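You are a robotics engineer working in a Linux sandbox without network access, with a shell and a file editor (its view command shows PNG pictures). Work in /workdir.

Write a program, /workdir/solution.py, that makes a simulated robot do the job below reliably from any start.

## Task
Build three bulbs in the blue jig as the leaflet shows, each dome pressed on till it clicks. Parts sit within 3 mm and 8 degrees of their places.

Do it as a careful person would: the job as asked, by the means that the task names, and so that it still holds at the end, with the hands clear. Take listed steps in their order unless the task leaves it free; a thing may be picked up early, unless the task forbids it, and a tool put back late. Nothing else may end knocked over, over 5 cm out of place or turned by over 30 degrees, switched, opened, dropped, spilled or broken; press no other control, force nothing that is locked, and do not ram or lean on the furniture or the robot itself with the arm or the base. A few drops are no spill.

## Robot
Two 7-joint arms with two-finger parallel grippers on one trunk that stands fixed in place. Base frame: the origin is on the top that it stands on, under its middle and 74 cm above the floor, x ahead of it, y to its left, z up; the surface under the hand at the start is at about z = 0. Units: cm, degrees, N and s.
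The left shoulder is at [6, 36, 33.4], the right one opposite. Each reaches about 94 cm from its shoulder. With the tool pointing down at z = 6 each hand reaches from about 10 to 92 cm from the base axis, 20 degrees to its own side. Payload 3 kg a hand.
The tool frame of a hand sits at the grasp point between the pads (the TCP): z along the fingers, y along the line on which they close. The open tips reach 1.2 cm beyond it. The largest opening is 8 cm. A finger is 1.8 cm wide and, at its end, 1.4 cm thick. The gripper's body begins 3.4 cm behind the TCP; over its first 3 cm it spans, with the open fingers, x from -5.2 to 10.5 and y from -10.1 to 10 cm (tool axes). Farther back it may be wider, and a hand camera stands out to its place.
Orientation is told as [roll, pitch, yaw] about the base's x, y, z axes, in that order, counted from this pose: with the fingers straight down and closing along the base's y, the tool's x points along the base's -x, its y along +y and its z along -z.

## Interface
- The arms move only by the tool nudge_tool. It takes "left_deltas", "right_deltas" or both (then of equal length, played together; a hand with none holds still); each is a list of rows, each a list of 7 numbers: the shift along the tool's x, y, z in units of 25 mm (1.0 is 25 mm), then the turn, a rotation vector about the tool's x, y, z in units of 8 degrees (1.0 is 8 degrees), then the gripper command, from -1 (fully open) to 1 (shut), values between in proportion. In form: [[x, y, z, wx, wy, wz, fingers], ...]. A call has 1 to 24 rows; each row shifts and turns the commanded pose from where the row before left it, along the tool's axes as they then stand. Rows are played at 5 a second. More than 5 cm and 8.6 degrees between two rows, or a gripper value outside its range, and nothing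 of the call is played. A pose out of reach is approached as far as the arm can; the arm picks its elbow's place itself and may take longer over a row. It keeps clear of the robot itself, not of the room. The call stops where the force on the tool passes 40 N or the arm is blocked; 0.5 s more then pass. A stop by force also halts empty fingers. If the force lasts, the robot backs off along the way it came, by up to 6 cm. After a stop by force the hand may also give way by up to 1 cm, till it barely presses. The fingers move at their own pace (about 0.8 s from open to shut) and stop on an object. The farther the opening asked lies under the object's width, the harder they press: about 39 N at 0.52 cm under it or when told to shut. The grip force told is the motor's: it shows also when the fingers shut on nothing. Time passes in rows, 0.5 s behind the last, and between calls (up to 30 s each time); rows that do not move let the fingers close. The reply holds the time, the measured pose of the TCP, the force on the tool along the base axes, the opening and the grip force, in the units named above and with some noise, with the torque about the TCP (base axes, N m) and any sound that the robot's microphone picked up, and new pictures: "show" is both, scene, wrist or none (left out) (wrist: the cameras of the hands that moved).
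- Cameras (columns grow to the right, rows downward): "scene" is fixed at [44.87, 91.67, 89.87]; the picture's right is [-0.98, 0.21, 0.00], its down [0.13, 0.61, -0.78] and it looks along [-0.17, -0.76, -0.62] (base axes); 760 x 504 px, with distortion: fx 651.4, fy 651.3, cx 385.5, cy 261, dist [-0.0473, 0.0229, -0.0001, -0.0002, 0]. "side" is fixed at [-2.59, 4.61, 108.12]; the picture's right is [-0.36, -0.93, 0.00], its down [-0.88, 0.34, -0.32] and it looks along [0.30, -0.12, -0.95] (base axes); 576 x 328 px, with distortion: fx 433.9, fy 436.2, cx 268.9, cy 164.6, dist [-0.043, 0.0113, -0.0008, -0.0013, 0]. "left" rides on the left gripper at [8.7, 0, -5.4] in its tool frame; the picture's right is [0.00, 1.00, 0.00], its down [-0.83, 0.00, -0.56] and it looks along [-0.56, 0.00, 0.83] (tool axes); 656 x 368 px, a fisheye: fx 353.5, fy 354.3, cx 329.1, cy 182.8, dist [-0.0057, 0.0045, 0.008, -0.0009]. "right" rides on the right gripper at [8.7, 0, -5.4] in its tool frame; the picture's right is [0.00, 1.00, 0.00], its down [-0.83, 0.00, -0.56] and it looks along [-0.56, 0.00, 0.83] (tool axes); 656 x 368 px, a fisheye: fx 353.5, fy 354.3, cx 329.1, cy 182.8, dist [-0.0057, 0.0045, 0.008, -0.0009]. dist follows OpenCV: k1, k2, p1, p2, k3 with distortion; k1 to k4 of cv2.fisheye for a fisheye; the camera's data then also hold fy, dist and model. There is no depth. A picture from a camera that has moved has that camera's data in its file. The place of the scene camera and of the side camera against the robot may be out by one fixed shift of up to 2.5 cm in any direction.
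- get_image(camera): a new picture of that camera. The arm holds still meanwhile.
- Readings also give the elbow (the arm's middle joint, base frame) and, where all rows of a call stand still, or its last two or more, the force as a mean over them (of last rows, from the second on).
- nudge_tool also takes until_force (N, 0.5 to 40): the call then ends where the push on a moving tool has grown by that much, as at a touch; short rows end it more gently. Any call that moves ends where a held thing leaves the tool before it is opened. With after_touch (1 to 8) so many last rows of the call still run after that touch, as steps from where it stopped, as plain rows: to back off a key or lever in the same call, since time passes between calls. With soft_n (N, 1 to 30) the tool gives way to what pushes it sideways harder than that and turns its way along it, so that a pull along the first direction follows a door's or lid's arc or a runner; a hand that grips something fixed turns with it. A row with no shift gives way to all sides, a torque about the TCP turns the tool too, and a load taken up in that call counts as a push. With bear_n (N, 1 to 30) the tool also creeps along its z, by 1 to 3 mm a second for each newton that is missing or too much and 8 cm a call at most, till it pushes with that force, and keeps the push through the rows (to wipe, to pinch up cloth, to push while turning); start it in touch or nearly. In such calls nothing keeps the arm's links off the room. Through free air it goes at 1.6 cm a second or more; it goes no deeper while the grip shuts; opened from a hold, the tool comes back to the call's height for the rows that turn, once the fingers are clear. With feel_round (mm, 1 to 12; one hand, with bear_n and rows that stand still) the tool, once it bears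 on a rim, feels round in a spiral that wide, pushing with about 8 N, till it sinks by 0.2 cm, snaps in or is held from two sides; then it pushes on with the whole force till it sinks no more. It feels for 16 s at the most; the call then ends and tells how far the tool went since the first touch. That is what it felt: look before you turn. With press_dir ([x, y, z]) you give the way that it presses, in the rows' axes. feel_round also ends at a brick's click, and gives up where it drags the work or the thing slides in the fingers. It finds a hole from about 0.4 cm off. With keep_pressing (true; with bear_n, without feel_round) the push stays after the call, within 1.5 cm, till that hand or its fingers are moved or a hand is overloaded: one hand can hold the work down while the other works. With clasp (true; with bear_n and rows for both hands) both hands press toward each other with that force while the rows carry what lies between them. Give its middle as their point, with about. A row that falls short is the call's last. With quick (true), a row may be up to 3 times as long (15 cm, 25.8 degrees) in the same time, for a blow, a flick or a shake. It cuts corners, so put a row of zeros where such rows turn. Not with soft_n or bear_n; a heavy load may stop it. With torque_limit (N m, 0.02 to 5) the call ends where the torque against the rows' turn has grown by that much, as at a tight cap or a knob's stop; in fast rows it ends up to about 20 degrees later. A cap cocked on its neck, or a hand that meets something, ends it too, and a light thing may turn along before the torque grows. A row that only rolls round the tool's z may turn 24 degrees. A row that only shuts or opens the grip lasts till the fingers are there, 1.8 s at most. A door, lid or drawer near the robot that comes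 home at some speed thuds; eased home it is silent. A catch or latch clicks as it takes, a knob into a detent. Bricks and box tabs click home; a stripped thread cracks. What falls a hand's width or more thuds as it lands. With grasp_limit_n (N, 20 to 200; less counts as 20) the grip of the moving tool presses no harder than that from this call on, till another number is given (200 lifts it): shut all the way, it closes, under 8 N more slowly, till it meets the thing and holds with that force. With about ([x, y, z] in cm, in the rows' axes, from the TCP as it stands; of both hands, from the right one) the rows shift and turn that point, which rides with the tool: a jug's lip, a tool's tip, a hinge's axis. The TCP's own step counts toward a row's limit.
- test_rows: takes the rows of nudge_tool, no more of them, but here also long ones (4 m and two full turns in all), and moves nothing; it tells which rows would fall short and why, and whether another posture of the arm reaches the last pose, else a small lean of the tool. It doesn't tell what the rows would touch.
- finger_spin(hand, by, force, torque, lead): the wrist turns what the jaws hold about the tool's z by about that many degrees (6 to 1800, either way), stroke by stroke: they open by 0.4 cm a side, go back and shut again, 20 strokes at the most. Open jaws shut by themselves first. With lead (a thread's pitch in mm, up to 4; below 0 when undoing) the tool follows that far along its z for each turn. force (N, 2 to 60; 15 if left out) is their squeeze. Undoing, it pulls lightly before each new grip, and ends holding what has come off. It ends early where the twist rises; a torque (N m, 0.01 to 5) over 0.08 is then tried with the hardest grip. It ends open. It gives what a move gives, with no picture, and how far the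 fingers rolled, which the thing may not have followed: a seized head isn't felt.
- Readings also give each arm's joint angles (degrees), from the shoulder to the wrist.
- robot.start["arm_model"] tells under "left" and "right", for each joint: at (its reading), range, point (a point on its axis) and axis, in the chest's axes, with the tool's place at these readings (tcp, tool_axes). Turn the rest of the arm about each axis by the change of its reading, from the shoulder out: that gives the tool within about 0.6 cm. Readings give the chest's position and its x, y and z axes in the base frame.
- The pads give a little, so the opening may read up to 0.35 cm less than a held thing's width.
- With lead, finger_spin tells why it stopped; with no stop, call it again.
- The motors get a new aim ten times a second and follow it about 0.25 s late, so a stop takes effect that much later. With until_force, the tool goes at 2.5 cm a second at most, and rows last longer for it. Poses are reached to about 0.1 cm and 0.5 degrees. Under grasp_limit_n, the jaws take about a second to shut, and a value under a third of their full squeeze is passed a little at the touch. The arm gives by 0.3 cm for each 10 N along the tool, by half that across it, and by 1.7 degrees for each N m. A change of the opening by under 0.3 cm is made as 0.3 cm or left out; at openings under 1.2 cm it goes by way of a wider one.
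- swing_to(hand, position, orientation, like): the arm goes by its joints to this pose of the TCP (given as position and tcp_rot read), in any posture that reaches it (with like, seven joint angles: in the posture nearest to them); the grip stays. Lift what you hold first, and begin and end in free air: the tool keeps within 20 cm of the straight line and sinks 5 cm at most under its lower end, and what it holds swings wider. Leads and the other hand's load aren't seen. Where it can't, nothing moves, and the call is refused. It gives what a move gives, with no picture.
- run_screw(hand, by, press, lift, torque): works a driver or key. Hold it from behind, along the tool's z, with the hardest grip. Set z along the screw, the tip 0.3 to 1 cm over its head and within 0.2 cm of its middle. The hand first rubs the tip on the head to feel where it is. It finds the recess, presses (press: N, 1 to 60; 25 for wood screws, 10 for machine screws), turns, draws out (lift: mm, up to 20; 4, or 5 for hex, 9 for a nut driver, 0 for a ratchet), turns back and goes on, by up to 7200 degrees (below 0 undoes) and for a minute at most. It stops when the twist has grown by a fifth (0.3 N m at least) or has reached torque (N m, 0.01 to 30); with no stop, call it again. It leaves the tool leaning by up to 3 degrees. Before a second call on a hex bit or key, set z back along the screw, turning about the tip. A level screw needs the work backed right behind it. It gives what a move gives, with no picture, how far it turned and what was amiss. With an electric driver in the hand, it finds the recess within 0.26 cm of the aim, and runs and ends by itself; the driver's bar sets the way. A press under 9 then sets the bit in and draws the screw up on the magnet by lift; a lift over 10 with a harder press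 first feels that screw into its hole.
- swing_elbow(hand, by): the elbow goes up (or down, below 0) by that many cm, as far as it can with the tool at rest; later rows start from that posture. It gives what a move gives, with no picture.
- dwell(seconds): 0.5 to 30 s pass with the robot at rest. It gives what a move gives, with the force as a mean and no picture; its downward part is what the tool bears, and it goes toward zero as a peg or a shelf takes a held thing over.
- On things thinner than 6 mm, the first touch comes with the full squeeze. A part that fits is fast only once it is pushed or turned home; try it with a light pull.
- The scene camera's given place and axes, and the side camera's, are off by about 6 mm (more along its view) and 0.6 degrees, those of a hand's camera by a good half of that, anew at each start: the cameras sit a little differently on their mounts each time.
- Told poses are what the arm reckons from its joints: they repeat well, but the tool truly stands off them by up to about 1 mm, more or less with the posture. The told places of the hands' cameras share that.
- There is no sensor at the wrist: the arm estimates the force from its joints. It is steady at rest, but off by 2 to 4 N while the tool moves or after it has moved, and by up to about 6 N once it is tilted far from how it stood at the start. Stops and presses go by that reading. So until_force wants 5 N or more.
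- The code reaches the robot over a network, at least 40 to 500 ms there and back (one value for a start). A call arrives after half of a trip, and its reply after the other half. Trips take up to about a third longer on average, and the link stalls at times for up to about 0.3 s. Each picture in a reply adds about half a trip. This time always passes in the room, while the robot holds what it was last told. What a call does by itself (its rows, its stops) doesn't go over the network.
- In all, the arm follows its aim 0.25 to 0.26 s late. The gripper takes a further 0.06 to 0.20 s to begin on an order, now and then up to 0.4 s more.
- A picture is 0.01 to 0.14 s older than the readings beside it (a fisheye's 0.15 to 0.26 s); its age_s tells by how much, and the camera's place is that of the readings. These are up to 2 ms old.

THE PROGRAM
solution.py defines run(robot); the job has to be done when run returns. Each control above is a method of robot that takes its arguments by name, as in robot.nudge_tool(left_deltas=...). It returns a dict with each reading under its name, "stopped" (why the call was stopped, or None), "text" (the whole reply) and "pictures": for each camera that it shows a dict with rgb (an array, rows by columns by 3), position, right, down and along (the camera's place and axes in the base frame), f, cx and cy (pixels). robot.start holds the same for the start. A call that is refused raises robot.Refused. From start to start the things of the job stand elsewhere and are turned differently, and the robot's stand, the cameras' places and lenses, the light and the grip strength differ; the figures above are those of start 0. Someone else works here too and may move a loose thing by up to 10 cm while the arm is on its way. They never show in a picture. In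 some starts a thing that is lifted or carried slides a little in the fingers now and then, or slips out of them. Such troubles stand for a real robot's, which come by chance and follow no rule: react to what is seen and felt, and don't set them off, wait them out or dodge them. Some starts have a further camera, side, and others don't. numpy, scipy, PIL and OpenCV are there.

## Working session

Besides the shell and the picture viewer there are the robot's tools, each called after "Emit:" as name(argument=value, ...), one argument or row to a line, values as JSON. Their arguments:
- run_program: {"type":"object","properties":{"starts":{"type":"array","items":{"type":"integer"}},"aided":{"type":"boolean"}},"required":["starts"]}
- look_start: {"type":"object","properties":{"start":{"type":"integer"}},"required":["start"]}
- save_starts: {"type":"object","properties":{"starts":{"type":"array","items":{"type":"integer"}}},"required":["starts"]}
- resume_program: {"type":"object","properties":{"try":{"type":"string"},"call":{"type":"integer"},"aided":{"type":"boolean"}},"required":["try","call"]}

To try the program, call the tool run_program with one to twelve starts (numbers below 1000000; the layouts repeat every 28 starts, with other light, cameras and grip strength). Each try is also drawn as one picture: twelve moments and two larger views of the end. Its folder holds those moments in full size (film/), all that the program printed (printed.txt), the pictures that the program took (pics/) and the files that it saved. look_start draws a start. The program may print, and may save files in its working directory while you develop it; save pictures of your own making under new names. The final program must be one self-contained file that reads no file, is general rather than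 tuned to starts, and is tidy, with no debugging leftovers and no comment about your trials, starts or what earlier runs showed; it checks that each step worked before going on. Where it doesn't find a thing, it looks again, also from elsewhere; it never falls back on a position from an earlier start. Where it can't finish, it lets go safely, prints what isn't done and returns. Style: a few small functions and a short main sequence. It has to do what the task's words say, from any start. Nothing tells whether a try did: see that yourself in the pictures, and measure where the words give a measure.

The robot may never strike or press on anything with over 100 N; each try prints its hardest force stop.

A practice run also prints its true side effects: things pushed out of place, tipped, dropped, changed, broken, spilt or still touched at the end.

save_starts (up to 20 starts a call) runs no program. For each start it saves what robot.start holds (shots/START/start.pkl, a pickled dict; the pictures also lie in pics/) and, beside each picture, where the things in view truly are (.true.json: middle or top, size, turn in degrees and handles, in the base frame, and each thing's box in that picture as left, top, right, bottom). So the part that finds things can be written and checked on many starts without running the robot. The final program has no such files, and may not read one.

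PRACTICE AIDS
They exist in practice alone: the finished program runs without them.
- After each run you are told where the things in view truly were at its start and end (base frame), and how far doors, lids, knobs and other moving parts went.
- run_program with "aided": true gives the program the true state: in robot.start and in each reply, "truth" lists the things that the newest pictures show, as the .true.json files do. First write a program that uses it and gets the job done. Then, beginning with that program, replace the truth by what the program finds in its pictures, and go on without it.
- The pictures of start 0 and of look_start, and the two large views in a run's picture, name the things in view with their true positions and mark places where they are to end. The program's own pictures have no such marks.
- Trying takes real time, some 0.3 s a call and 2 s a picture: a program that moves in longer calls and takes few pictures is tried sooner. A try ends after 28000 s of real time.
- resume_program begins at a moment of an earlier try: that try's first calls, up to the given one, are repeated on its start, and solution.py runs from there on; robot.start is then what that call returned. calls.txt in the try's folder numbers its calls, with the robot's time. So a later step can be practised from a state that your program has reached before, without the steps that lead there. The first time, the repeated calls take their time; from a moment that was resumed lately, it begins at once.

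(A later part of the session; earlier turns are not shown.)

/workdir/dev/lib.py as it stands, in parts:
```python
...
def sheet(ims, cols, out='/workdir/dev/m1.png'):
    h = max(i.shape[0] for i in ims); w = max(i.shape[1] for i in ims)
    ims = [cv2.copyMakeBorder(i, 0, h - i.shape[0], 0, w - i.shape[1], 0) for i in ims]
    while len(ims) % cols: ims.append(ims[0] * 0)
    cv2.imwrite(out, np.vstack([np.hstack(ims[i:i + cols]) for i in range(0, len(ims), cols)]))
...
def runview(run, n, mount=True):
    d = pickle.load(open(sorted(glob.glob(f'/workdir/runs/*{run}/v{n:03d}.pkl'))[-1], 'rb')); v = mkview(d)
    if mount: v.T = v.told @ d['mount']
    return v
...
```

```bash
cd /workdir && cat src/40_arm.py src/90_main.py
```

```text
# ---------------------------------------------------------------- moving an arm

LOOSE_HEIGHT = 7.4      # no loose part stands higher
TRAVEL_MARGIN = 1.5
PARKED = np.array([-80, -10, 0, 105, 0, 65, 0.0])       # folded away, high and to the arm's own side


class Stuck(Exception):
    """A step can't be done as it was planned."""


class Impasse(Exception):
    """The job can't go on."""


class Refusal(Stuck):
    """The robot has refused a call, and nothing has moved."""


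def hide_fingers(view, tool, opening):
    for section in ([(-0.25, 1.4), (1.6, 1.4), (-0.25, -1.0), (1.9, -0.5)],
                    [(0, -0.5), (1.8, -0.3), (2.9, -2.0), (2.9, -3.4), (0.6, -3.4)]):
        corners = np.array([(x, opening / 2 + y, z) for y, z in section for x in (-1.15, 1.15)])
        for side in (1, -1):
            view.hide(apply(tool, corners * [1, side, 1]))


class Arm:
    def __init__(self, robot, reading, name):
        self.robot, self.reading, self.name = robot, reading, name
        self.chain = Chain(reading['arm_model'][name], self.told('chest position'))
        self.base = self.chain.shoulder * [1, 1, 0]
        self.side = np.sign(self.base[1])
        self.keep_out = [drum(pose(self.base * [1, side, 1] - back * X), 10.45, (-5, height))   # for the hands
                         for side in (1, -1) for back, height in ((0, 18), (2.5, 14))]
        self.camera = inv(self.tool) @ View(reading['pictures'][name]).told
        self.mount = np.eye(4)              # how the camera really sits against its told place
        self.calibrated = False
        self.sent, self.opening = self.tool, 8.0        # what was last commanded
        self.held = None                    # the part between the fingers, its pose in the tool's frame
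        self.other = None
        self.sounds = []
        self.trail = []                     # postures that the arm has come by
        self.failed = []                    # postures that it didn't get to
        self.refused = []                   # pairs of postures between which it wouldn't swing
        self.chance = np.random.default_rng(0)

    def told(self, key):
        return np.array(self.reading[key], float)

    @property
    def tool(self):
        angles = self.told(self.name + '_tcp_rot')
        return pose(self.told(self.name + '_position'), Rotation.from_euler('xyz', angles, True).as_matrix() @ DOWN)

    @property
    def joints(self):
        return self.told(self.name + '_joint angles')

    @property
    def width(self):
        return float(self.reading[self.name + '_width'])

    @property
    def holds(self):
        return self.held is not None and self.width > 0.5

    def heard(self, sound):
        return any(sound in heard for heard in self.sounds)

    def call(self, control, **arguments):
        try:
            reply = getattr(self.robot, control)(**arguments)
        except self.robot.Refused as refusal:
            raise Refusal(f'{control} was refused: {refusal}') from None
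        self.reading.update(reply)
        self.sounds += [str(reply['heard'])] if reply.get('heard') else []
        return reply

    def nudge(self, steps, **options):
        grip = float(np.clip(1 - self.opening / 4, -1, 1))
        rows = [[float(v) for v in np.r_[step[:3] / 2.5, step[3:] / 8]] + [grip] for step in steps]
        return self.call('nudge_tool', **{self.name + '_deltas': rows}, **options)

    def move(self, T, stride=1.5, within=0.25, **options):
        """Goes to T in a straight line. With until_force, it tells whether it has touched something."""
        distance, angle = gap(self.sent, T)
        n = int(np.clip(np.ceil(max(distance / stride, angle / 5)), 1, 24))
        way = [between(self.sent, T, i / n) for i in range(n + 1)]
        steps = [inv(a) @ b for a, b in zip(way, way[1:])]
        reply = self.nudge([np.r_[step[:3, 3], rotvec(step[:3, :3])] for step in steps], **options)
        touched = bool(reply['stopped']) and 'until_force' in options
        short = reply['stopped'] or any('out of reach' in key for key in reply) or gap(self.tool, T)[0] > 1.2
        self.sent = self.tool if short else T
        if self.held and not self.holds:
            raise Stuck(f'the {self.held.kind.name} has slipped out of the fingers')
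        if not touched and (reply['stopped'] or gap(self.sent, T)[0] > within):
            raise Stuck(f"the {self.name} hand didn't get to its place")
        return touched

    def grip(self, opening, force=25):
        self.opening = opening
        if self.nudge([np.zeros(6)], grasp_limit_n=force)['stopped']:
            self.sent = self.tool

    def look(self):
        self.call('dwell', seconds=0.5)
        view = View(self.call('get_image', camera=self.name)['pictures'][self.name])
        view.T = view.told @ self.mount
        return view

    def hide_robot(self, view):
        hide_fingers(view, self.tool, self.width)
        view.hide_balls(np.vstack([self.chain.balls(self.joints)[0, :15], self.other.balls(self.other.joints)]))
        for base in (self.base, self.other.base):
            view.hide(base + np.vstack([circle(7, 0), circle(5.5, 14), grid([-14, -2], [-9.5, 9.5], [0, 2])]))
        view.hide(np.vstack([circle(5, 0), circle(5, 5)]))
        view.hide(grid([-12, 7.6], [-3, 3], [8, 11]))

    @property
    def load(self):
        return carried(self.held.T, self.held.kind.balls) if self.held else np.zeros((0, 4))

    def balls(self, q):
        hand = carried(self.chain.tool(q)[0], PALM[PALM[:, 3] > 1])
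        return np.vstack([self.chain.balls(q)[0], hand, balls_of(self.chain.tool(q)[:, :3, 3], 5)])

    def leeway(self, q, hand, solids, other):
        """The room that each posture has to spare against the robot, and with its links against the solids."""
        links = self.chain.balls(q)
        fore = np.concatenate([links[:, LINK_BALLS[:, 0] >= 4], carried(self.chain.tool(q), hand)], 1)
        bulky = fore[:, fore[0, :, 3] > 1]
        return np.min([clearance(links[:, 7:], solids) - 2, lowest(links[:, 7:]) - 1, clearance(fore, self.keep_out),
                       apart(bulky, links[:, LINK_BALLS[:, 0] <= 1]) - 3,
                       apart(np.concatenate([links[:, 5:13], bulky], 1), self.other.balls(other)[None]) - 4.5], 0)

    def posture(self, poses, hand, solids, least=0):
        """The easiest posture at the first of the poses from which the tool can pass through all, and its cost."""
        q = self.chain.postures(poses[-1], 6)
        cost = np.abs(q[:, [2, 4]]).sum(1) / 150 + np.abs(q - self.joints).max(1) / 200
        for failed in self.failed:
            cost += 6 * (np.abs(q - failed)[:, :6].max(1) < 30)
        order = np.argsort(cost + np.maximum(14 - self.chain.slack(q), 0) / 4)
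        for batch in filter(len, (order[:6], order[6:60:2])):
            at, slack, leeway = q[batch], 99.0, 99.0
            for T in poses[::-1]:
                at, there = self.chain.follow(at, T)
                slack = np.minimum(slack, self.chain.slack(at) * there)
                leeway = np.minimum(leeway, self.leeway(at, hand, solids, PARKED))
            total = cost[batch] + np.maximum(14 - slack, 0) / 4 + np.maximum(2 - leeway, 0)
            total[(slack < 2.5) | (leeway < least)] = np.inf
            if np.isfinite(total.min()):
                return at[total.argmin()], total.min()
        return None, np.inf

    def room(self, q, solids, ends, extra):
        """The room to spare in each posture on the way.

        Away from the ends, the hand keeps above all loose parts and up to extra farther from all things."""
        tools, hand = self.chain.tool(q), hand_balls(self.width)
        balls = carried(tools, np.vstack([hand, self.load]))
        away = cdist(tools[:, :2, 3], ends[:, :2]).min(1) - 7
        gaps = np.minimum(clearance(balls, solids), lowest(balls) - LOOSE_HEIGHT * (away > 0))
        return np.minimum(gaps - TRAVEL_MARGIN - np.clip(away / 6, 0, extra),
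                          self.leeway(q, hand, solids, self.other.joints) + 0.7)

    def can_swing(self, a, b, *setting):
        """Whether the tool keeps near enough to the straight line from a to b, and the way is clear.

        The way may be as tight as its ends; from a very tight end, it has to lead straight into the free."""
        if any(np.abs(np.r_[a, b] - pair).max() < 10 for pair in self.refused):
            return False
        q = np.linspace(a, b, int(np.abs(b - a).max() / 1.5) + 3)
        way = self.chain.tool(q)[:, :3, 3]
        chord = np.linspace(way[0], way[-1], 30)
        if cdist(way, chord).min(1).max() > 16 or way[:, 2].min() < min(way[0, 2], way[-1, 2]) - 3.5:
            return False
        room = self.room(q, *setting)
        gained = np.minimum(np.maximum.accumulate(room), np.maximum.accumulate(room[::-1])[::-1])
        return (room + 0.1 > np.maximum(min(room[0], room[-1], 0), np.minimum(gained, -0.8))).all()

    def waypoints(self, ends):
        """Postures by way of which the arm might get from the one end to the other."""
        tools = self.chain.tool(ends)
        raised = [self.chain.follow(ends, pose(shift) @ tools, lever, 6)[0] for shift, lever in (
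            (4 * Z, 25), (9 * Z, 25), (9 * Z, 2), (17 * Z, 10), (30 * Z, 5), ([10, 0, 10], 10), ([-10, 0, 10], 10),
            ([8, 20 * self.side, 14], 5), ([5, -20 * self.side, 14], 5))]
        hubs = [[q1, -25, 0, 125, 0, 80, q7] for q1 in range(-90, 91, 45) for q7 in (-100, 20)]
        middles = ends.mean(0) + grid([0], [-25, 0], [0], [-25, -50], [0], [0, 30], [0])
        return self.chain.limited(np.vstack([*raised, hubs, middles, *self.trail[-10:]]))

    def short_way(self, ends, setting):
        """The shortest chain of clear swings by the waypoints, or None."""
        nodes = self.waypoints(ends)
        nodes = np.vstack([ends, nodes[self.room(nodes, *setting) > -0.1]])
        places = self.chain.tool(nodes)[:, :3, 3]
        cost, clear = 1 + cdist(nodes, nodes, 'chebyshev') / 90 + cdist(places, places) / 25, set()
        for _ in range(300):
            before = dijkstra(cost, indices=1, return_predecessors=True)[1]
            path = [0]
            while path[-1] not in (1, -9999):
                path.append(before[path[-1]])
            if path[-1] != 1:
                break
            for i, j in set(zip(path, path[1:])) - clear:
                if not self.can_swing(nodes[i], nodes[j], *setting):
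                    cost[i, j] = cost[j, i] = 0
                    break
                clear.add((i, j))
            else:
                return list(nodes[path[1:]])
        return None

    def grow(self, tree, target, setting):
        """Carries the nearest of the tree's ways on toward the target while it is clear. Whether it gets there."""
        way = tree[cdist([way[-1] for way in tree], [target]).argmin()]
        q = np.linspace(way[-1], target, int(np.abs(target - way[-1]).max() / 1.5) + 3)
        room = np.minimum(self.room(q, *setting), 0)
        steps = np.cumprod(room + 0.03 > np.maximum.accumulate(room)).sum()
        if steps > 2:
            tree.append(way + list(q[steps - 1:0:-12][::-1]))
        return steps == len(q)

    def winding_way(self, ends, setting):
        """A chain of clear swings, or None: from each end, ways grow at random till two of them meet."""
        trees = [[[end]] for end in ends]
        for i in range(400):
            near, far = trees[i % 2], trees[1 - i % 2]
            target = near[self.chance.integers(len(near))][-1] + self.chance.normal(0, 40, 7)
            self.grow(near, self.chain.limited(target), setting)
            if self.grow(far, near[-1][-1], setting):
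                return self.straightened(trees[0][-1] + trees[1][-1][::-1], setting)
        return None

    def straightened(self, way, setting):
        for i in range(len(way) - 1, 0, -1):
            if self.can_swing(way[0], way[i], *setting):
                rest = self.straightened(way[i:], setting) if way[i + 1:] else []
                return None if rest is None else [way[i]] + rest
        return None

    def route(self, goal, solids):
        """Postures that lead to the goal by clear swings."""
        ends = np.array([self.joints, goal])
        for extra in (3, 0):
            setting = solids, self.chain.tool(ends)[:, :3, 3], extra
            way = self.short_way(ends, setting) or min(
                filter(None, (self.winding_way(ends, setting) for _ in range(3))), key=len, default=None)
            if way:
                return way
        self.failed.append(goal)
        raise Stuck('there is no clear way')

    def swing(self, q, T, depth=0):
        """A swing that is refused is made in two halves, as the robot won't turn its wrist over at once with a load."""
        angles = Rotation.from_matrix(T[:3, :3] @ DOWN).as_euler('xyz', True)
        start = self.joints
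        try:
            reply = self.call('swing_to', hand=self.name, position=T[:3, 3].tolist(), orientation=angles.tolist(),
                              like=q.tolist())
        except Refusal:
            middle = (q + start) / 2
            if depth > 4 or np.abs(q - middle).max() < 6:
                raise
            self.swing(middle, self.chain.tool(middle)[0], depth + 1)
            return self.swing(q, T, depth + 1)
        self.trail.append(start)
        arrived = not reply['stopped'] and gap(self.tool, T)[0] < 0.5
        self.sent = T if arrived else self.tool
        if not arrived or self.held and not self.holds:
            raise Stuck(f"the {self.name} arm was stopped on its way")

    def travel(self, q, solids, T=None):
        """Swings to the posture q, which has the tool at T.

        Where a swing is refused or ends in another posture than planned, it finds a new way from there."""
        for _ in range(8):
            *way, _ = self.route(q, solids)
            try:
                for posture in way:
                    self.swing(posture, self.chain.tool(posture)[0])
                    if np.abs(self.joints - posture).max() > 7:
                        break
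                else:
                    posture = q
                    return self.swing(q, self.chain.tool(q)[0] if T is None else T)
            except Refusal:
                if np.abs(self.joints - q).max() < 15:
                    break
            self.refused.append(np.r_[self.joints, posture])
        self.failed.append(q)
        raise Stuck(f'the {self.name} arm finds no way')

    @property
    def parked(self):
        return bool(np.abs(self.joints - PARKED).max() < 10)

    def park(self, solids):
        if not self.parked:
            self.travel(PARKED, solids)

    def viewpoint(self, point, distance, solids, dislike):
        """The handiest posture and tool pose from which the camera looks at the point, and their cost."""
        outward = yaw_of(point - self.base)
        level_lean = np.degrees(np.arcsin(-self.camera[0, 2]))
        options = []
        for swivel, tilt, bearing in grid(range(-150, 181, 30), [0, 12, 24, 34], range(0, 360, 60)):
            if tilt or not bearing:
                R = turn(turn(Z, outward + swivel + bearing) @ Y, tilt) @ pointing(outward + swivel, level_lean)
                options.append((dislike(swivel, tilt, R), pose(point - R @ apply(self.camera, distance * Z), R)))
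        best, hand = (8.0, None, None), hand_balls(self.width)
        for extra, T in sorted(options, key=lambda option: option[0]):
            if extra > best[0] - 0.7:
                break
            if clearance(carried(T, hand), solids + [level(LOOSE_HEIGHT)]) > TRAVEL_MARGIN + 0.3:
                q, cost = self.posture([T], hand, solids)
                if cost + extra < best[0] and self.sees(q, T, point):
                    best = cost + extra, q, T
        return best

    def sees(self, q, T, point):
        """Whether no part of the robot stands in the line of sight."""
        sight = balls_of(np.linspace(apply(T, self.camera[:3, 3]), point, 12)[1:], 1.0)[None]
        others = np.vstack([self.chain.balls(q)[0, :13], self.other.balls(PARKED)])
        bases = [drum(pose(arm.base), 6.5, (0, 15)) for arm in (self, self.other)]
        return min(apart(sight, others[None])[0], clearance(sight, bases + MAST)[0]) > 0
# ---------------------------------------------------------------- the job

def rise(arm):
    """Takes the hand and its load straight up, clear of all parts."""
    top = above(arm.sent, (np.vstack([hand_balls(8), arm.load]), LOOSE_HEIGHT + 2))
    if arm.sent[2, 3] < 15:
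        with suppress(Stuck):
            lift(arm, max(top[2, 3], arm.sent[2, 3] + 3))


def put_aside(arm, bench):
    """Stands what the hand holds on a free spot."""
    part, grasp = Part(arm.held.kind, arm.tool @ arm.held.T), Grasp(arm.held.kind, inv(arm.held.T), 2.1, arm.width)
    goals = [(stood(rest, part.kind, spot, angle, 0), cost + 10 * (tilt_of(rest) > 20))
             for spot, cost in free_spots([arm, arm.other], bench, part)
             for rest, _ in part.kind.rests for angle in range(0, 360, 30)]
    for goal, _ in sorted(goals, key=lambda goal: goal[1] + unhandiness(arm, goal[0] @ grasp.tool)):
        q, cost = place_posture(arm, bench, part, grasp, goal, None)
        if q is not None:
            return set_down(bench, Plan(cost, arm, part, grasp, goal, None, None, q))
    raise Stuck(f'there is no place for the {part.kind.name}')


def free_hands(arms, bench):
    """Gets both hands empty and up in the free."""
    for arm in arms:
        if arm.held:
            arm.call('dwell', seconds=1)
        if not arm.holds:
            arm.held = None
        rise(arm)
        if arm.holds:
            put_aside(arm, bench)


def advance(arms, bench, kind):
    """Takes the next step toward a part of this kind in each socket."""
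    if bench.unchecked:
        return check(bench, bench.unchecked)
    if not bench.loose(kind):
        search_anew(arms, bench, kind, bench.jig[:3, 3])
    plan = choose_plan(arms, bench, kind)
    if plan is None:
        raise Impasse(f'no {kind.name} can be brought into the jig')
    if not plan.part.inspected:
        inspect(arms, bench, plan.part)
    elif isinstance(plan, Stroke):
        drag(bench, plan)
        inspect(arms, bench, plan.part)
    else:
        pick(bench, plan)
        (set_down if plan.socket is None else put_in)(bench, plan)


def recover(arms, bench):
    """After a step has failed: frees the hands and looks for what may have got lost."""
    where = min((arm.tool[:3, 3] for arm in arms if not arm.parked), key=lambda p: p[2], default=bench.jig[:3, 3])
    free_hands(arms, bench)
    bench.seen[:] = False
    search(arms, bench, KINDS, where, 36)


def fit_all(arms, bench, kind):
    failed = False
    for _ in range(60):
        try:
            if failed:
                recover(arms, bench)
            if not bench.open_sockets(kind) and not bench.unchecked:
                return
            advance(arms, bench, kind)
            failed = False
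        except Stuck:
            failed = True
    raise Impasse(f'a {kind.name} could not be fitted')


def put_down_here(arm):
    """Lowers what the hand holds till it touches, and lets go."""
    arm.move(above(arm.sent, (arm.load, -0.5)), 1.0, until_force=6)
    let_go(arm, min(arm.width + 1.4, 8))


def withdraw(arms, bench):
    """Parks both arms with empty hands."""
    for attempt in range(5):
        with suppress(Stuck):
            for arm in arms:
                if arm.holds and attempt > 1:
                    put_down_here(arm)
            free_hands(arms, bench)
            for arm in arms:
                arm.park(bench.solids())
            return


def not_done(bench):
    """What each socket still lacks, in words."""
    sure = [len(bulb) - bool(bench.unchecked and bench.unchecked.socket == i) for i, bulb in enumerate(bench.bulbs)]
    return '; '.join(f'socket {i + 1} lacks its ' + ', '.join(kind.name for kind in KINDS[count:])
                     for i, count in enumerate(sure) if count < len(KINDS))


def run(robot):
    reading, bench = dict(robot.start), Bench()
    arms = left, right = Arm(robot, reading, 'left'), Arm(robot, reading, 'right')
    left.other, right.other = right, left
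    try:
        for arm in arms:
            lift(arm, max(arm.sent[2, 3], 36))
        withdraw(arms, bench)
        survey(arms, bench)
        for kind in KINDS:
            fit_all(arms, bench, kind)
    except (Stuck, Impasse) as trouble:
        print(f'Not finished, as {trouble}: {not_done(bench)}.')
    withdraw(arms, bench)
```

```bash
cd /workdir && cat src/70_plan.py
```

```text
# ---------------------------------------------------------------- planning how a part is carried

class Grasp:
    """A way to hold a part: the tool's pose in the part's frame."""

    def __init__(self, kind, tool, play, width=None):
        self.kind, self.tool = kind, tool
        self.width = width or (kind.width if kind is not DRIVER else np.abs(tool[:2, 1]) @ [1.6, 0.9])
        self.opening = min(self.width + play, 8.0)
        self.load = carried(inv(tool), kind.balls)
        self.by_edges = kind is DRIVER and self.width > 1.2


class Plan:
    """An arm, a part and a grasp, the part's goal (in a socket or on the top) and the postures above both ends."""

    def __init__(self, cost, arm, part, grasp, goal, socket, pick, place):
        self.cost, self.arm, self.part, self.grasp = cost, arm, part, grasp
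        self.goal, self.socket, self.pick, self.place = goal, socket, pick, place
        self.over = above_goal(goal @ grasp.tool, part.kind, goal, grasp.load)


class Stroke:
    """An arm that draws a part along with shut fingers: its posture, the tool's pose on the part, and the shift."""

    def __init__(self, cost, arm, part, posture, start, shift):
        self.cost, self.arm, self.part = cost, arm, part
        self.posture, self.start, self.shift = posture, start, shift


def grasps(bench, part, step, leans, play=2.1, over=0.2):
    """The grasps whose fingers close level and point downward, with their tips at least that far over the floor."""
    for angle, lean in grid(range(0, 360, step), leans):
        R, grip = pointing(angle, lean), np.interp(abs(lean), [0, 90], part.kind.grip)
        tcp = -0.6 * (part.kind.width < 2) * R[:, 2] * [1, 1, 0] + (grip + np.abs(R[2]) @ [0.9, 0, 1.2]) * Z
        T = part.T @ pose(tcp, R)
        if abs(T[2, 1]) < 0.2 and T[2, 2] < -0.45:
            short = bench.floor(part.middle) + over - lowest(carried(T, finger_balls(0)))
            yield Grasp(part.kind, inv(part.T) @ shifted(T, max(short, 0) * Z), play)


def cap_grasps(bench, body, play):
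    """The grasps that take a body by its cap when it lies or stands on its head."""
    tips = bench.floor(body.middle) + (4.4 if body.on_head else 0.2)
    for angle, lean in grid([0, 180], [45, -45, 55] if body.on_head else [0, 20, -20]):
        T = pose(apply(body.T, 1.6 * Z), pointing(yaw_of(body.T[:3, 1]) + 90 + angle, lean))
        yield Grasp(BODY, inv(body.T) @ above(T, (finger_balls(0), tips)), play, 2.4)


def shifting_grasps(bench, part):
    step, leans = 15, [0, 18, -18, 25, -25, 32, -32, 40, -40, 45, 50, 55, 60]
    if not part.upright:
        step, leans = 90, [25, 33, 40, 50, 60, -25, -33, -40, tilt_of(part.T), -tilt_of(part.T)]
    ways = [(2.1, 0.2)] if bench.margin == ROOMY else [(2.1, 0.2), (0.9, 0.2)] + [(0.9, 0.4)] * (not part.upright)
    found = [grasp for way in ways for grasp in grasps(bench, part, step, leans, *way)]
    if part.kind is BODY and not part.upright:
        found += cap_grasps(bench, part, ways[-1][0] + 0.5)
    return found


def above(T, *needs):
    """T raised till each of the sets of balls, given in the tool's frame, is over its height."""
    return shifted(T, max(height - lowest(carried(T, balls)) for balls, height in needs) * Z)


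def above_part(T):
    return above(T, (hand_balls(8), LOOSE_HEIGHT + TRAVEL_MARGIN))


def above_goal(T, kind, goal, load):
    under = goal[2, 3] + (0 if goal[2, 3] < 1 else 4.0 if kind is DRIVER else 1.9 if kind is BODY else 1.1)
    return above(T, (hand_balls(8), max(goal[2, 3] + kind.height + 1.0, LOOSE_HEIGHT)), (load, under + 1.7))


def room_on_way(T, top, hand, solids, load=np.zeros((0, 4))):
    """The least gap to the solids on the way straight up from T to top."""
    way = np.array([between(T, top, share) for share in np.linspace(0, 1, 5)])
    over_top = lowest(carried(T, hand[:len(PALM)])) - 0.1
    return min(clearance(carried(way, np.vstack([hand, load])), solids, 2.0).min(),
               over_top if over_top > TIGHT else -np.inf)


def visit(arm, T, top, hand, solids, margin, load=np.zeros((0, 4))):
    """The posture at top from which the tool can go straight down to T, and its cost."""
    room = room_on_way(T, top, hand, solids, load)
    if room < margin or clearance(carried(T, hand), arm.keep_out) < min(margin, 0):
        return None, np.inf
    q, cost = arm.posture([top, T], hand, solids, min(margin, 0))
    return q, cost + 1.5 * max(1.5 - room, 0) + (180 - tilt_of(T)) / 24


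def pick_posture(arm, bench, part, grasp):
    T = part.T @ grasp.tool
    return visit(arm, T, above_part(T), hand_balls(grasp.opening), bench.solids([part]), bench.margin)


def place_posture(arm, bench, part, grasp, goal, socket):
    T = goal @ grasp.tool
    solids = bench.solids([part] + ([] if socket is None else bench.bulbs[socket]))
    load = grasp.load[carried(T, grasp.load)[:, 2] > (0 if socket is None else 5.5)]
    top, hand = above_goal(T, part.kind, goal, grasp.load), hand_balls(min(grasp.width + 1.4, 8))
    return visit(arm, T, top, hand, solids, max(bench.margin, TIGHT), load)


def unhandiness(arm, T):
    """A quick guess at what the arm's posture costs with the tool at T."""
    out = T[:3, 3] - arm.base
    return (abs(wrap(yaw_of(-T[:3, 0]) - yaw_of(out))) / 120 + abs(np.hypot(*out[:2]) - 52) / 25
            + (180 - tilt_of(T)) / 24)


def risk(arm, part, grasp):
    """The cost of taking a driver askew or a body by its cap, and of a grasp like one that has failed."""
    missed = sum(other is arm and gap(T, part.T @ grasp.tool)[1] < 20 for other, T in part.missed)
    askew = (part.kind is DRIVER) * (abs(grasp.tool[0, 1]) + 3 * abs(grasp.tool[0, 1] * grasp.tool[1, 1]))
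    return askew + 3 * (grasp.width < part.kind.width / 2) + (4 * missed if missed < 2 else np.inf)


def best_plan(bench, part, options, enough=4, later=lambda goal: 0):
    """The cheapest of the first few options (arm, grasp, goal, socket, extra cost) that can be carried out."""
    def guess(option):
        arm, grasp, goal, _, extra = option
        return extra + unhandiness(arm, part.T @ grasp.tool) + unhandiness(arm, goal @ grasp.tool)

    picks, places, plans = {}, {}, []
    for arm, grasp, goal, socket, extra in sorted((option for option in options if option[-1] < np.inf), key=guess):
        if (arm, grasp) not in picks:
            picks[arm, grasp] = pick_posture(arm, bench, part, grasp)
        pick, pick_cost = picks[arm, grasp]
        if pick is None:
            continue
        key = arm, tuple((goal @ grasp.tool).round(2).flat)
        if key not in places:
            places[key] = place_posture(arm, bench, part, grasp, goal, socket)
        place, place_cost = places[key]
        if place is not None and later(goal) < np.inf:
            cost = pick_cost + place_cost + extra + later(goal) + np.abs(pick - place)[2:6].max() / 100
            plans.append(Plan(cost, arm, part, grasp, goal, socket, pick, place))
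            if sum(max(3 / max(plan.cost, 3), 0.15) for plan in plans) >= enough:
                break
    return min(plans, key=lambda plan: plan.cost, default=None)


def fitting_grasps(bench, part):
    """Sets of grasps for putting the part in: the plain ones first, then those for a socket near an arm's base."""
    leans = [10, -10, 18, -18, 25, -25, 32, -32]
    ways = [(180, [0]), (180, leans), (90, [0] + leans)] if part.kind is DRIVER else [(15, [0, 18, -18]), (15, leans)]
    return [list(grasps(bench, part, *way)) for way in ways if part.upright]


def plan_fitting(arms, bench, part, sockets, enough=4):
    """A plan that takes the part straight to one of the sockets."""
    def suits(holds, socket):
        goal = bench.seat(part.kind, socket)
        return any(place_posture(arm, bench, part, grasp, goal, socket)[0] is not None for grasp, arm in holds)

    turns = [0] if part.kind is DRIVER else [0, 180] if part.kind is BODY else range(0, 360, 30)
    sets = [list(product(found, [arm for arm in arms if arm.calibrated])) for found in fitting_grasps(bench, part)]
    options = []
    for socket in sockets:
        goals = [bench.seat(part.kind, socket) @ pose(rotation=turn(Z, angle)) for angle in turns]
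        for grasp, arm in next((holds for holds in sets if suits(holds, socket)), []):
            cost = risk(arm, part, grasp)
            options += [(arm, grasp, goal, socket, cost) for goal in goals]
    return best_plan(bench, part, options, enough)


def free_spots(arms, bench, part, count=10):
    """Places on the bare top with room round them, each with its cost."""
    spots = bench.jig[:3, 3] + grid(np.arange(-17, 18, 2), np.arange(-50, 51, 2), [0])
    solids = bench.solids([part]) + [drum(pose(arm.base), 14, (0, 20)) for arm in arms]
    solids.append(box(bench.jig, (-14, 14), (-5, 5), (0, 11)))
    room = clearance(np.stack([balls_of(spots + z * Z, 0) for z in (1, 6)], 1), solids, 10.0)
    off_reach = np.min([np.abs(np.linalg.norm(spots - arm.base, axis=1) - 52) for arm in arms], 0)
    cost = (10 - room) / 2 + off_reach / 20 + np.linalg.norm(spots - part.middle, axis=1) / 40
    cost[room < 4.5] = np.inf
    for _ in range(count):
        best = cost.argmin()
        if np.isfinite(cost[best]):
            yield spots[best], cost[best]
        cost[np.linalg.norm(spots - spots[best], axis=1) < 7] = np.inf


def plan_shifting(arms, bench, part, rest=np.eye(4), enough=4):
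    """A plan that sets the part down, upright or at rest as given, on a free spot from which it can go on."""
    holds = []
    for arm in arms:
        ranked = sorted(((arm, grasp, risk(arm, part, grasp)) for grasp in shifting_grasps(bench, part)),
                        key=lambda hold: hold[2] + unhandiness(arm, part.T @ hold[1].tool))
        holds += islice((hold for hold in ranked if pick_posture(arm, bench, part, hold[1])[0] is not None), 10)
    without, costs = bench.but(margin=ROOMY, parts=[other for other in bench.parts if other is not part]), {}

    def later(goal):
        there = Part(part.kind, goal)
        key = tuple((goal[:3, 3] if there.upright and part.kind is not DRIVER else goal).round(1).flat)
        if key not in costs:
            plan = (plan_fitting_later(arms, without, there) if there.upright
                    else plan_shifting(arms, without, there, enough=0))
            costs[key] = plan.cost if plan else np.inf
        return costs[key]

    goals = [(stood(rest, part.kind, spot, angle, 0), cost)
             for spot, cost in free_spots(arms, bench, part) for angle in range(0, 360, 30)]
    return best_plan(bench, part, [(arm, grasp, goal, None, cost + more) for arm, grasp, cost in holds
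                                   for goal, more in goals], enough, later)


def plan_freeing(arms, bench, part):
    """A plan that stands the part on a free spot, or else lays it where there is room to stand it up."""
    if part.on_head:
        for _ in range(12):     # being round, it may be thought of as turned any way
            part.T = part.T @ pose(rotation=turn(Z, 30))
            plan = plan_shifting(arms, bench, part, lying(Y, 90, 5.0, 2.85), 1)
            if plan:
                return plan
        return None
    plan = plan_shifting(arms, bench, part)
    if plan or part.upright:
        return plan
    return plan_shifting(arms, bench, part, shifted(part.T, -bench.floor(part.middle) * Z), 1)


def touching(point, R):
    """The tool's pose with the lowest edge of the shut fingers at the point."""
    return pose(point - R @ [0.9 * np.clip(-R[2, 0] * 10, -1, 1), 0, 1.2], R)


def plan_dragging(arms, bench, part):
    """A stroke that draws the part out of a place that is too tight for a grasp: by its middle, or by its end."""
    if part.kind.width > 2 and (part.upright or part.on_head):
        return None
    solids, hand, balls = bench.solids([part]), hand_balls(0), carried(part.T, part.kind.balls)
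    tops = balls[:, :3] + balls[:, 3:] * Z
    tops = tops[tops[:, 2] > tops[:, 2].max() - 0.1]
    shifts = circle(5, 0, 12)
    room = clearance(balls_of(part.middle * [1, 1, 0] + 7 * Z + shifts, 0)[:, None], solids + arms[0].keep_out, 20.0)
    for by_end, shift in product((False, True), shifts[np.argsort(-room)[:5]]):
        if clearance(np.vstack([balls + [*(share * shift[:2]), 0.2, 0] for share in (0.3, 0.6, 1)]), solids) > 0:
            point = tops[(tops @ shift).argmax()] if by_end else tops.mean(0)
            starts = [touching(point, pointing(*way)) for way in grid(range(0, 360, 15), [0, 20, -20, 35, -35, 50, 55])]
            visits = [(*visit(arm, T, above_part(T), hand, solids, TIGHT), arm, T) for T in starts for arm in arms
                      if room_on_way(T, shifted(T, shift), hand, solids) > TIGHT]
            strokes = [Stroke(cost, arm, part, q, T, shift) for q, cost, arm, T in visits if q is not None]
            if strokes:
                return min(strokes, key=lambda stroke: stroke.cost)
    return None


def plan_fitting_later(arms, bench, part):
    """How the part could be fitted when its turn comes, with the bodies standing in the jig."""
    stage = KINDS.index(part.kind)
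    later = bench.but(parts=[other for other in bench.parts if KINDS.index(other.kind) > stage],
                      bulbs=[bulb or [Part(BODY, bench.seat(BODY, i))] for i, bulb in enumerate(bench.bulbs)])
    return plan_fitting(arms, later, part, [i for i, bulb in enumerate(bench.bulbs) if len(bulb) <= stage], 0)


def in_the_way(bench, parts, places):
    """The other parts that stand near these parts or places, the nearest first."""
    wanted = np.array([part.middle for part in parts] + places)
    away = {other: np.linalg.norm(wanted - other.middle, axis=1).min()
            for other in bench.parts if other not in parts and not other.moved}
    return [other for other in sorted(away, key=away.get) if away[other] < 14]


def plans_for(arms, bench, kind):
    """What might be done next to get a part of this kind into the jig, the most fitting first."""
    def freeing(parts):
        benches = [bench.but(margin=margin) for margin in (ROOMY, TIGHT, GRAZING)]
        return (plan_freeing(arms, narrow, part) for narrow in benches for part in parts)

    yield from (plan_dragging(arms, bench, part) for part in bench.parts if len(part.missed) > 3)
    for part in bench.parts if kind is BODY else []:        # what the bodies would box in is taken away beforehand
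        near = (np.abs(apply(inv(bench.jig), part.middle)[:2]) < [PITCH + 18, 18]).all()
        if part.kind is not BODY and near and not plan_fitting_later(arms, bench, part):
            yield from freeing([part])
            yield from freeing(in_the_way(bench, [part], []))
            yield plan_dragging(arms, bench, part)
    sockets = bench.open_sockets(kind)
    parts = sorted(bench.loose(kind), key=lambda part: np.linalg.norm(part.middle - bench.jig[:3, 3]))
    yield from (plan_fitting(arms, bench, part, sockets) for part in parts)
    yield from freeing(parts + in_the_way(bench, parts, [bench.seat(BODY, i)[:3, 3] for i in sockets]))
    yield from (plan_dragging(arms, bench, part) for part in parts)


def choose_plan(arms, bench, kind):
    return next(filter(None, plans_for(arms, bench, kind)), None)
```

```bash
cd /workdir && python3 - <<'EOF'
exec(open('/workdir/dev/lib.py').read())
ims=[]
for n in (26,27,28,39):
    v=runview('037_start184',n)
    ims.append(np.ascontiguousarray(v.rgb[::-1,::-1,::-1]).astype(np.uint8))
sheet(ims,2)
EOF
```

```text
(no output)
```

View /workdir/dev/m1.png

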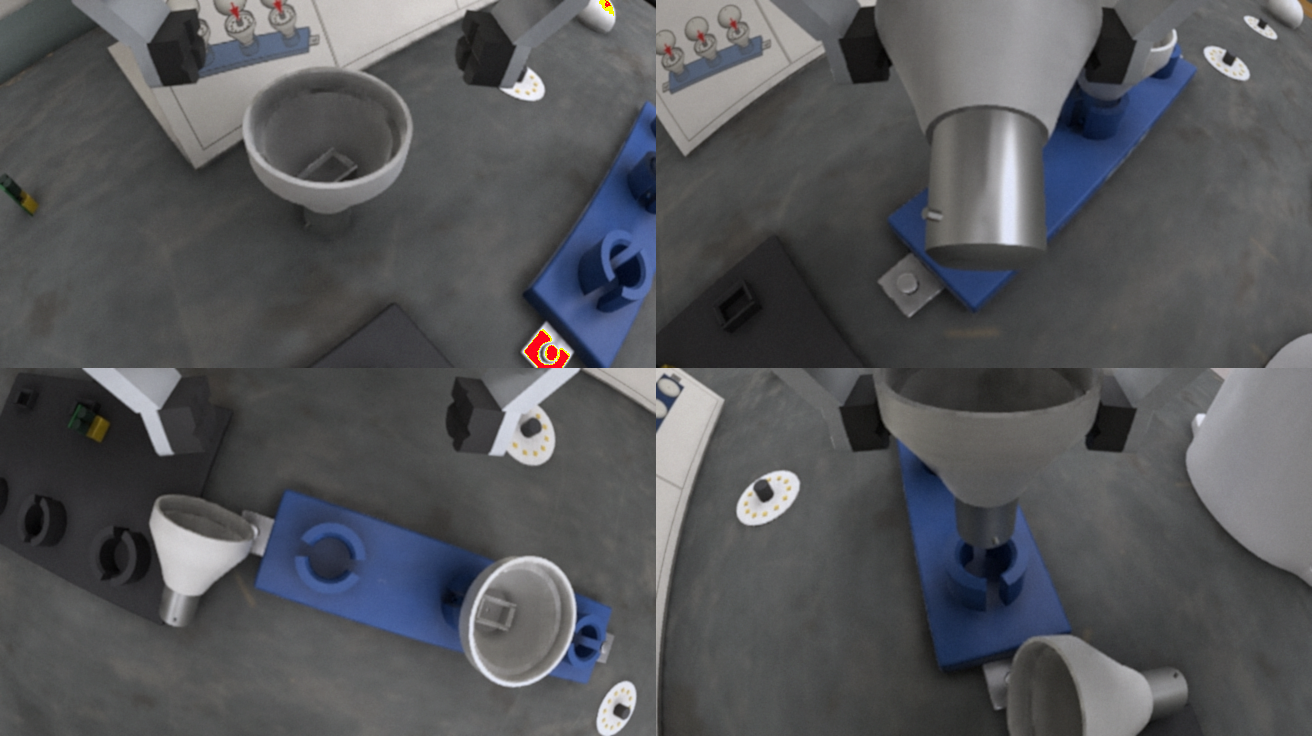

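```bash
cd /workdir && sed -n 140,330p runs/037_start184/log.txt | grep -v "pic \|recover\|search" | cut -c1-200
```

```text
 318  903.9  inspect   <body [ 17.56 -26.57   0.9 ] yaw-7 tilt71.9 m0.74 d23>
 318  903.9    REFUSED swing_to left from T[ 22.16 -27.02  10.3 ][  2.5  19.8 -14.7] [47.7 44.3 28.8 93.6 -3.8 57.3 58.7] to [ 26.48 -28.25  14.15] [61.17 49.36  5.91 72.09 21.34 82.27 43.  ] other [-
 322  907.4    STUCK the body is gone
 326  911.9  inspect   <body [ 22.56 -26.43   0.97] yaw-8 tilt72.4 m0.71 d36>
 329  919.9  drag  <stroke left <body [ 22.51 -26.43   0.92] yaw-8 tilt72.1 m0.71 d23> T[ 27.01 -27.1    6.91][ 0. 20.  0.] [-5.  0.  0.]>
 334  931.1    ! row 4  F by as much  [ 27.01 -27.12   7.04] w 0.0 
 337  937.0  inspect   <body [ 17.43 -26.45   0.92] yaw-8 tilt72.1 m0.71 d23>
 340  939.7    STUCK the body is gone
 344  944.0  inspect   <body [ 22.54 -26.5    0.96] yaw-8 tilt72.2 m0.77 d36>
 347  952.7  drag  <stroke left <body [ 22.52 -26.47   0.91] yaw-7 tilt72.0 m0.71 d23> T[ 27.02 -27.09   6.91][ 0. 20.  0.] [-5.  0.  0.]>
 352  964.5    ! row 5  F by as much  [ 27.03 -27.15   7.05] w 0.0 
 355  970.5  inspect   <body [ 17.47 -26.46   0.91] yaw-7 tilt72.0 m0.71 d23>
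 358  973.1    STUCK the body is gone
 362  977.5  inspect   <body [ 22.48 -26.46   0.97] yaw-8 tilt72.3 m0.77 d36>
 365  986.2  drag  <stroke left <body [ 22.49 -26.49   0.91] yaw-7 tilt71.9 m0.75 d23> T[ 26.99 -27.1    6.91][ 0. 20.  0.] [-5.  0.  0.]>
 370  998.3    ! row 5  F by as much  [ 27.   -27.12   7.07] w 0.0 
 373 1004.2  inspect   <body [ 17.38 -26.54   0.91] yaw-7 tilt71.9 m0.75 d23>
 376 1006.9    STUCK the body is gone
 380 1011.4  inspect   <body [ 22.45 -26.5    0.97] yaw-7 tilt72.2 m0.78 d36>
 383 1020.0  drag  <stroke left <body [ 22.47 -26.49   0.91] yaw-7 tilt71.9 m0.77 d23> T[ 26.97 -27.1    6.92][ 0. 20.  0.] [-5.  0.  0.]>
 388 1032.0    ! row 5  F by as much  [ 26.99 -27.15   7.04] w 0.0 
 391 1037.9  inspect   <body [ 17.4  -26.47   0.91] yaw-7 tilt71.9 m0.77 d23>
 406 1059.5    STUCK the body can't be made out
 406 1059.5  inspect   <body [ 21.09 -26.6    0.93] yaw-11 tilt71.8 m0.78 d27>
 409 1067.8  drag  <stroke left <body [ 21.23 -26.52   0.86] yaw-10 tilt71.7 m0.75 d23> T[ 26.11 -27.83   6.88][-15.7 -15.7 -89. ] [-5.  0.  0.]>
 418 1089.7    ! row 5  F by as much  [ 26.13 -27.93   7.2 ] w 0.0 
 420 1094.4    STUCK the left hand didn't get to its place
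 421 1095.6  inspect   <body [ 21.23 -26.52   0.86] yaw-10 tilt71.7 m0.75 d23>
 433 1114.4    STUCK the body can't be made out
 433 1114.4  inspect   <body [ 17.26 -26.29   0.87] yaw-10 tilt71.9 m0.84 d28>
 436 1125.9  pick  <plan right <body [ 17.28 -26.25   0.89] yaw-10 tilt71.9 m0.76 d23> cost27.8 sockNone goal[ 32.61 -88.52   0.89] g[ -0. -52.  -0.]>
 444 1154.1    REFIT body True moved [ 0.19  0.09 -0.04] err [ 0.05  0.09 -0.08] tilt 71.6/72 yaw -10/53.0
 446 1159.1    ! row 9   F by as muc  [ 18.99 -26.41   2.28] w 4.99 
 446 1159.1    STUCK something is in the way to the body
 447 1160.8  inspect   <body [ 17.47 -26.16   0.85] yaw-10 tilt71.6 m0.76 d23>
 451 1174.2  pick  <plan left <body [ 17.49 -26.18   0.86] yaw-10 tilt72.1 m0.77 d23> cost25.2 sockNone goal[  7.55 -12.14   0.86] g[ -0. -52.  -0.]>
 459 1196.5    REFIT body False moved [0. 0. 0.] err [-0.03  0.04 -0.1 ] tilt 72.1/72 yaw -10/52.0
 459 1196.5    STUCK the body isn't where it was
 460 1197.6  inspect   <body [ 17.49 -26.18   0.86] yaw-10 tilt72.1 m0.77 d23>
 463 1207.0  pick  <plan left <body [ 17.37 -26.27   0.84] yaw-11 tilt72.0 m0.75 d23> cost26.5 sockNone goal[  7.55 -12.13   0.84] g[  79.    0. -162.]>
 467 1221.2    REFIT body True moved [0.   0.01 0.14] err [-0.13 -0.05 -0.  ] tilt 72.6/72 yaw -11/52.0
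 469 1226.4    ! row 9  F by as much  [ 18.91 -26.56   2.25] w 5.04 
 469 1226.4    STUCK something is in the way to the body
 470 1228.2  inspect   <body [ 17.38 -26.26   0.98] yaw-11 tilt72.6 m0.75 d23>
 474 1242.1  pick  <plan right <body [ 17.46 -26.33   0.83] yaw-10 tilt72.0 m0.76 d23> cost29.0 sockNone goal[17.08 11.68  0.83] g[-79.   0. 162.]>
 482 1266.3    REFIT body True moved [0.15 0.14 0.06] err [ 0.01  0.03 -0.11] tilt 72.9/72 yaw -10/53.0
 484 1271.3    ! row 9   F by as muc  [ 19.1  -26.45   2.18] w 4.99 
 484 1271.3    STUCK something is in the way to the body
 485 1273.1  inspect   <body [ 17.61 -26.2    0.9 ] yaw-10 tilt72.9 m0.76 d23>
 490 1282.7  pick  <plan left <body [ 17.87 -26.3    0.89] yaw-11 tilt72.0 m0.79 d23> cost29.0 sockNone goal[ 16.89 -13.92   0.89] g[  0. -52.   0.]>
 498 1307.0    REFIT body True moved [-0.01 -0.11 -0.15] err [ 0.01 -0.1  -0.13] tilt 70.7/72 yaw -11/52.0
 500 1312.2    ! row 9  F by as much  [ 19.31 -26.76   2.18] w 5.04 
 500 1312.2    STUCK something is in the way to the body
 501 1313.9  inspect   <body [ 17.86 -26.41   0.74] yaw-11 tilt70.7 m0.79 d23>
 504 1323.7  pick  <plan left <body [ 17.75 -26.42   0.84] yaw-11 tilt72.0 m0.75 d23> cost30.7 sockNone goal[  7.56 -12.09   0.84] g[  79.    0. -162.]>
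 509 1338.0    REFIT body True moved [-0.    0.    0.12] err [-0.16 -0.04 -0.02] tilt 72.6/72 yaw -11/52.0
 511 1343.1    ! row 9  F by as much  [ 19.29 -26.76   2.25] w 5.04 
 511 1343.1    STUCK something is in the way to the body
 516 1355.5  real 1693.6434216499329 cpu 779.229771797
```

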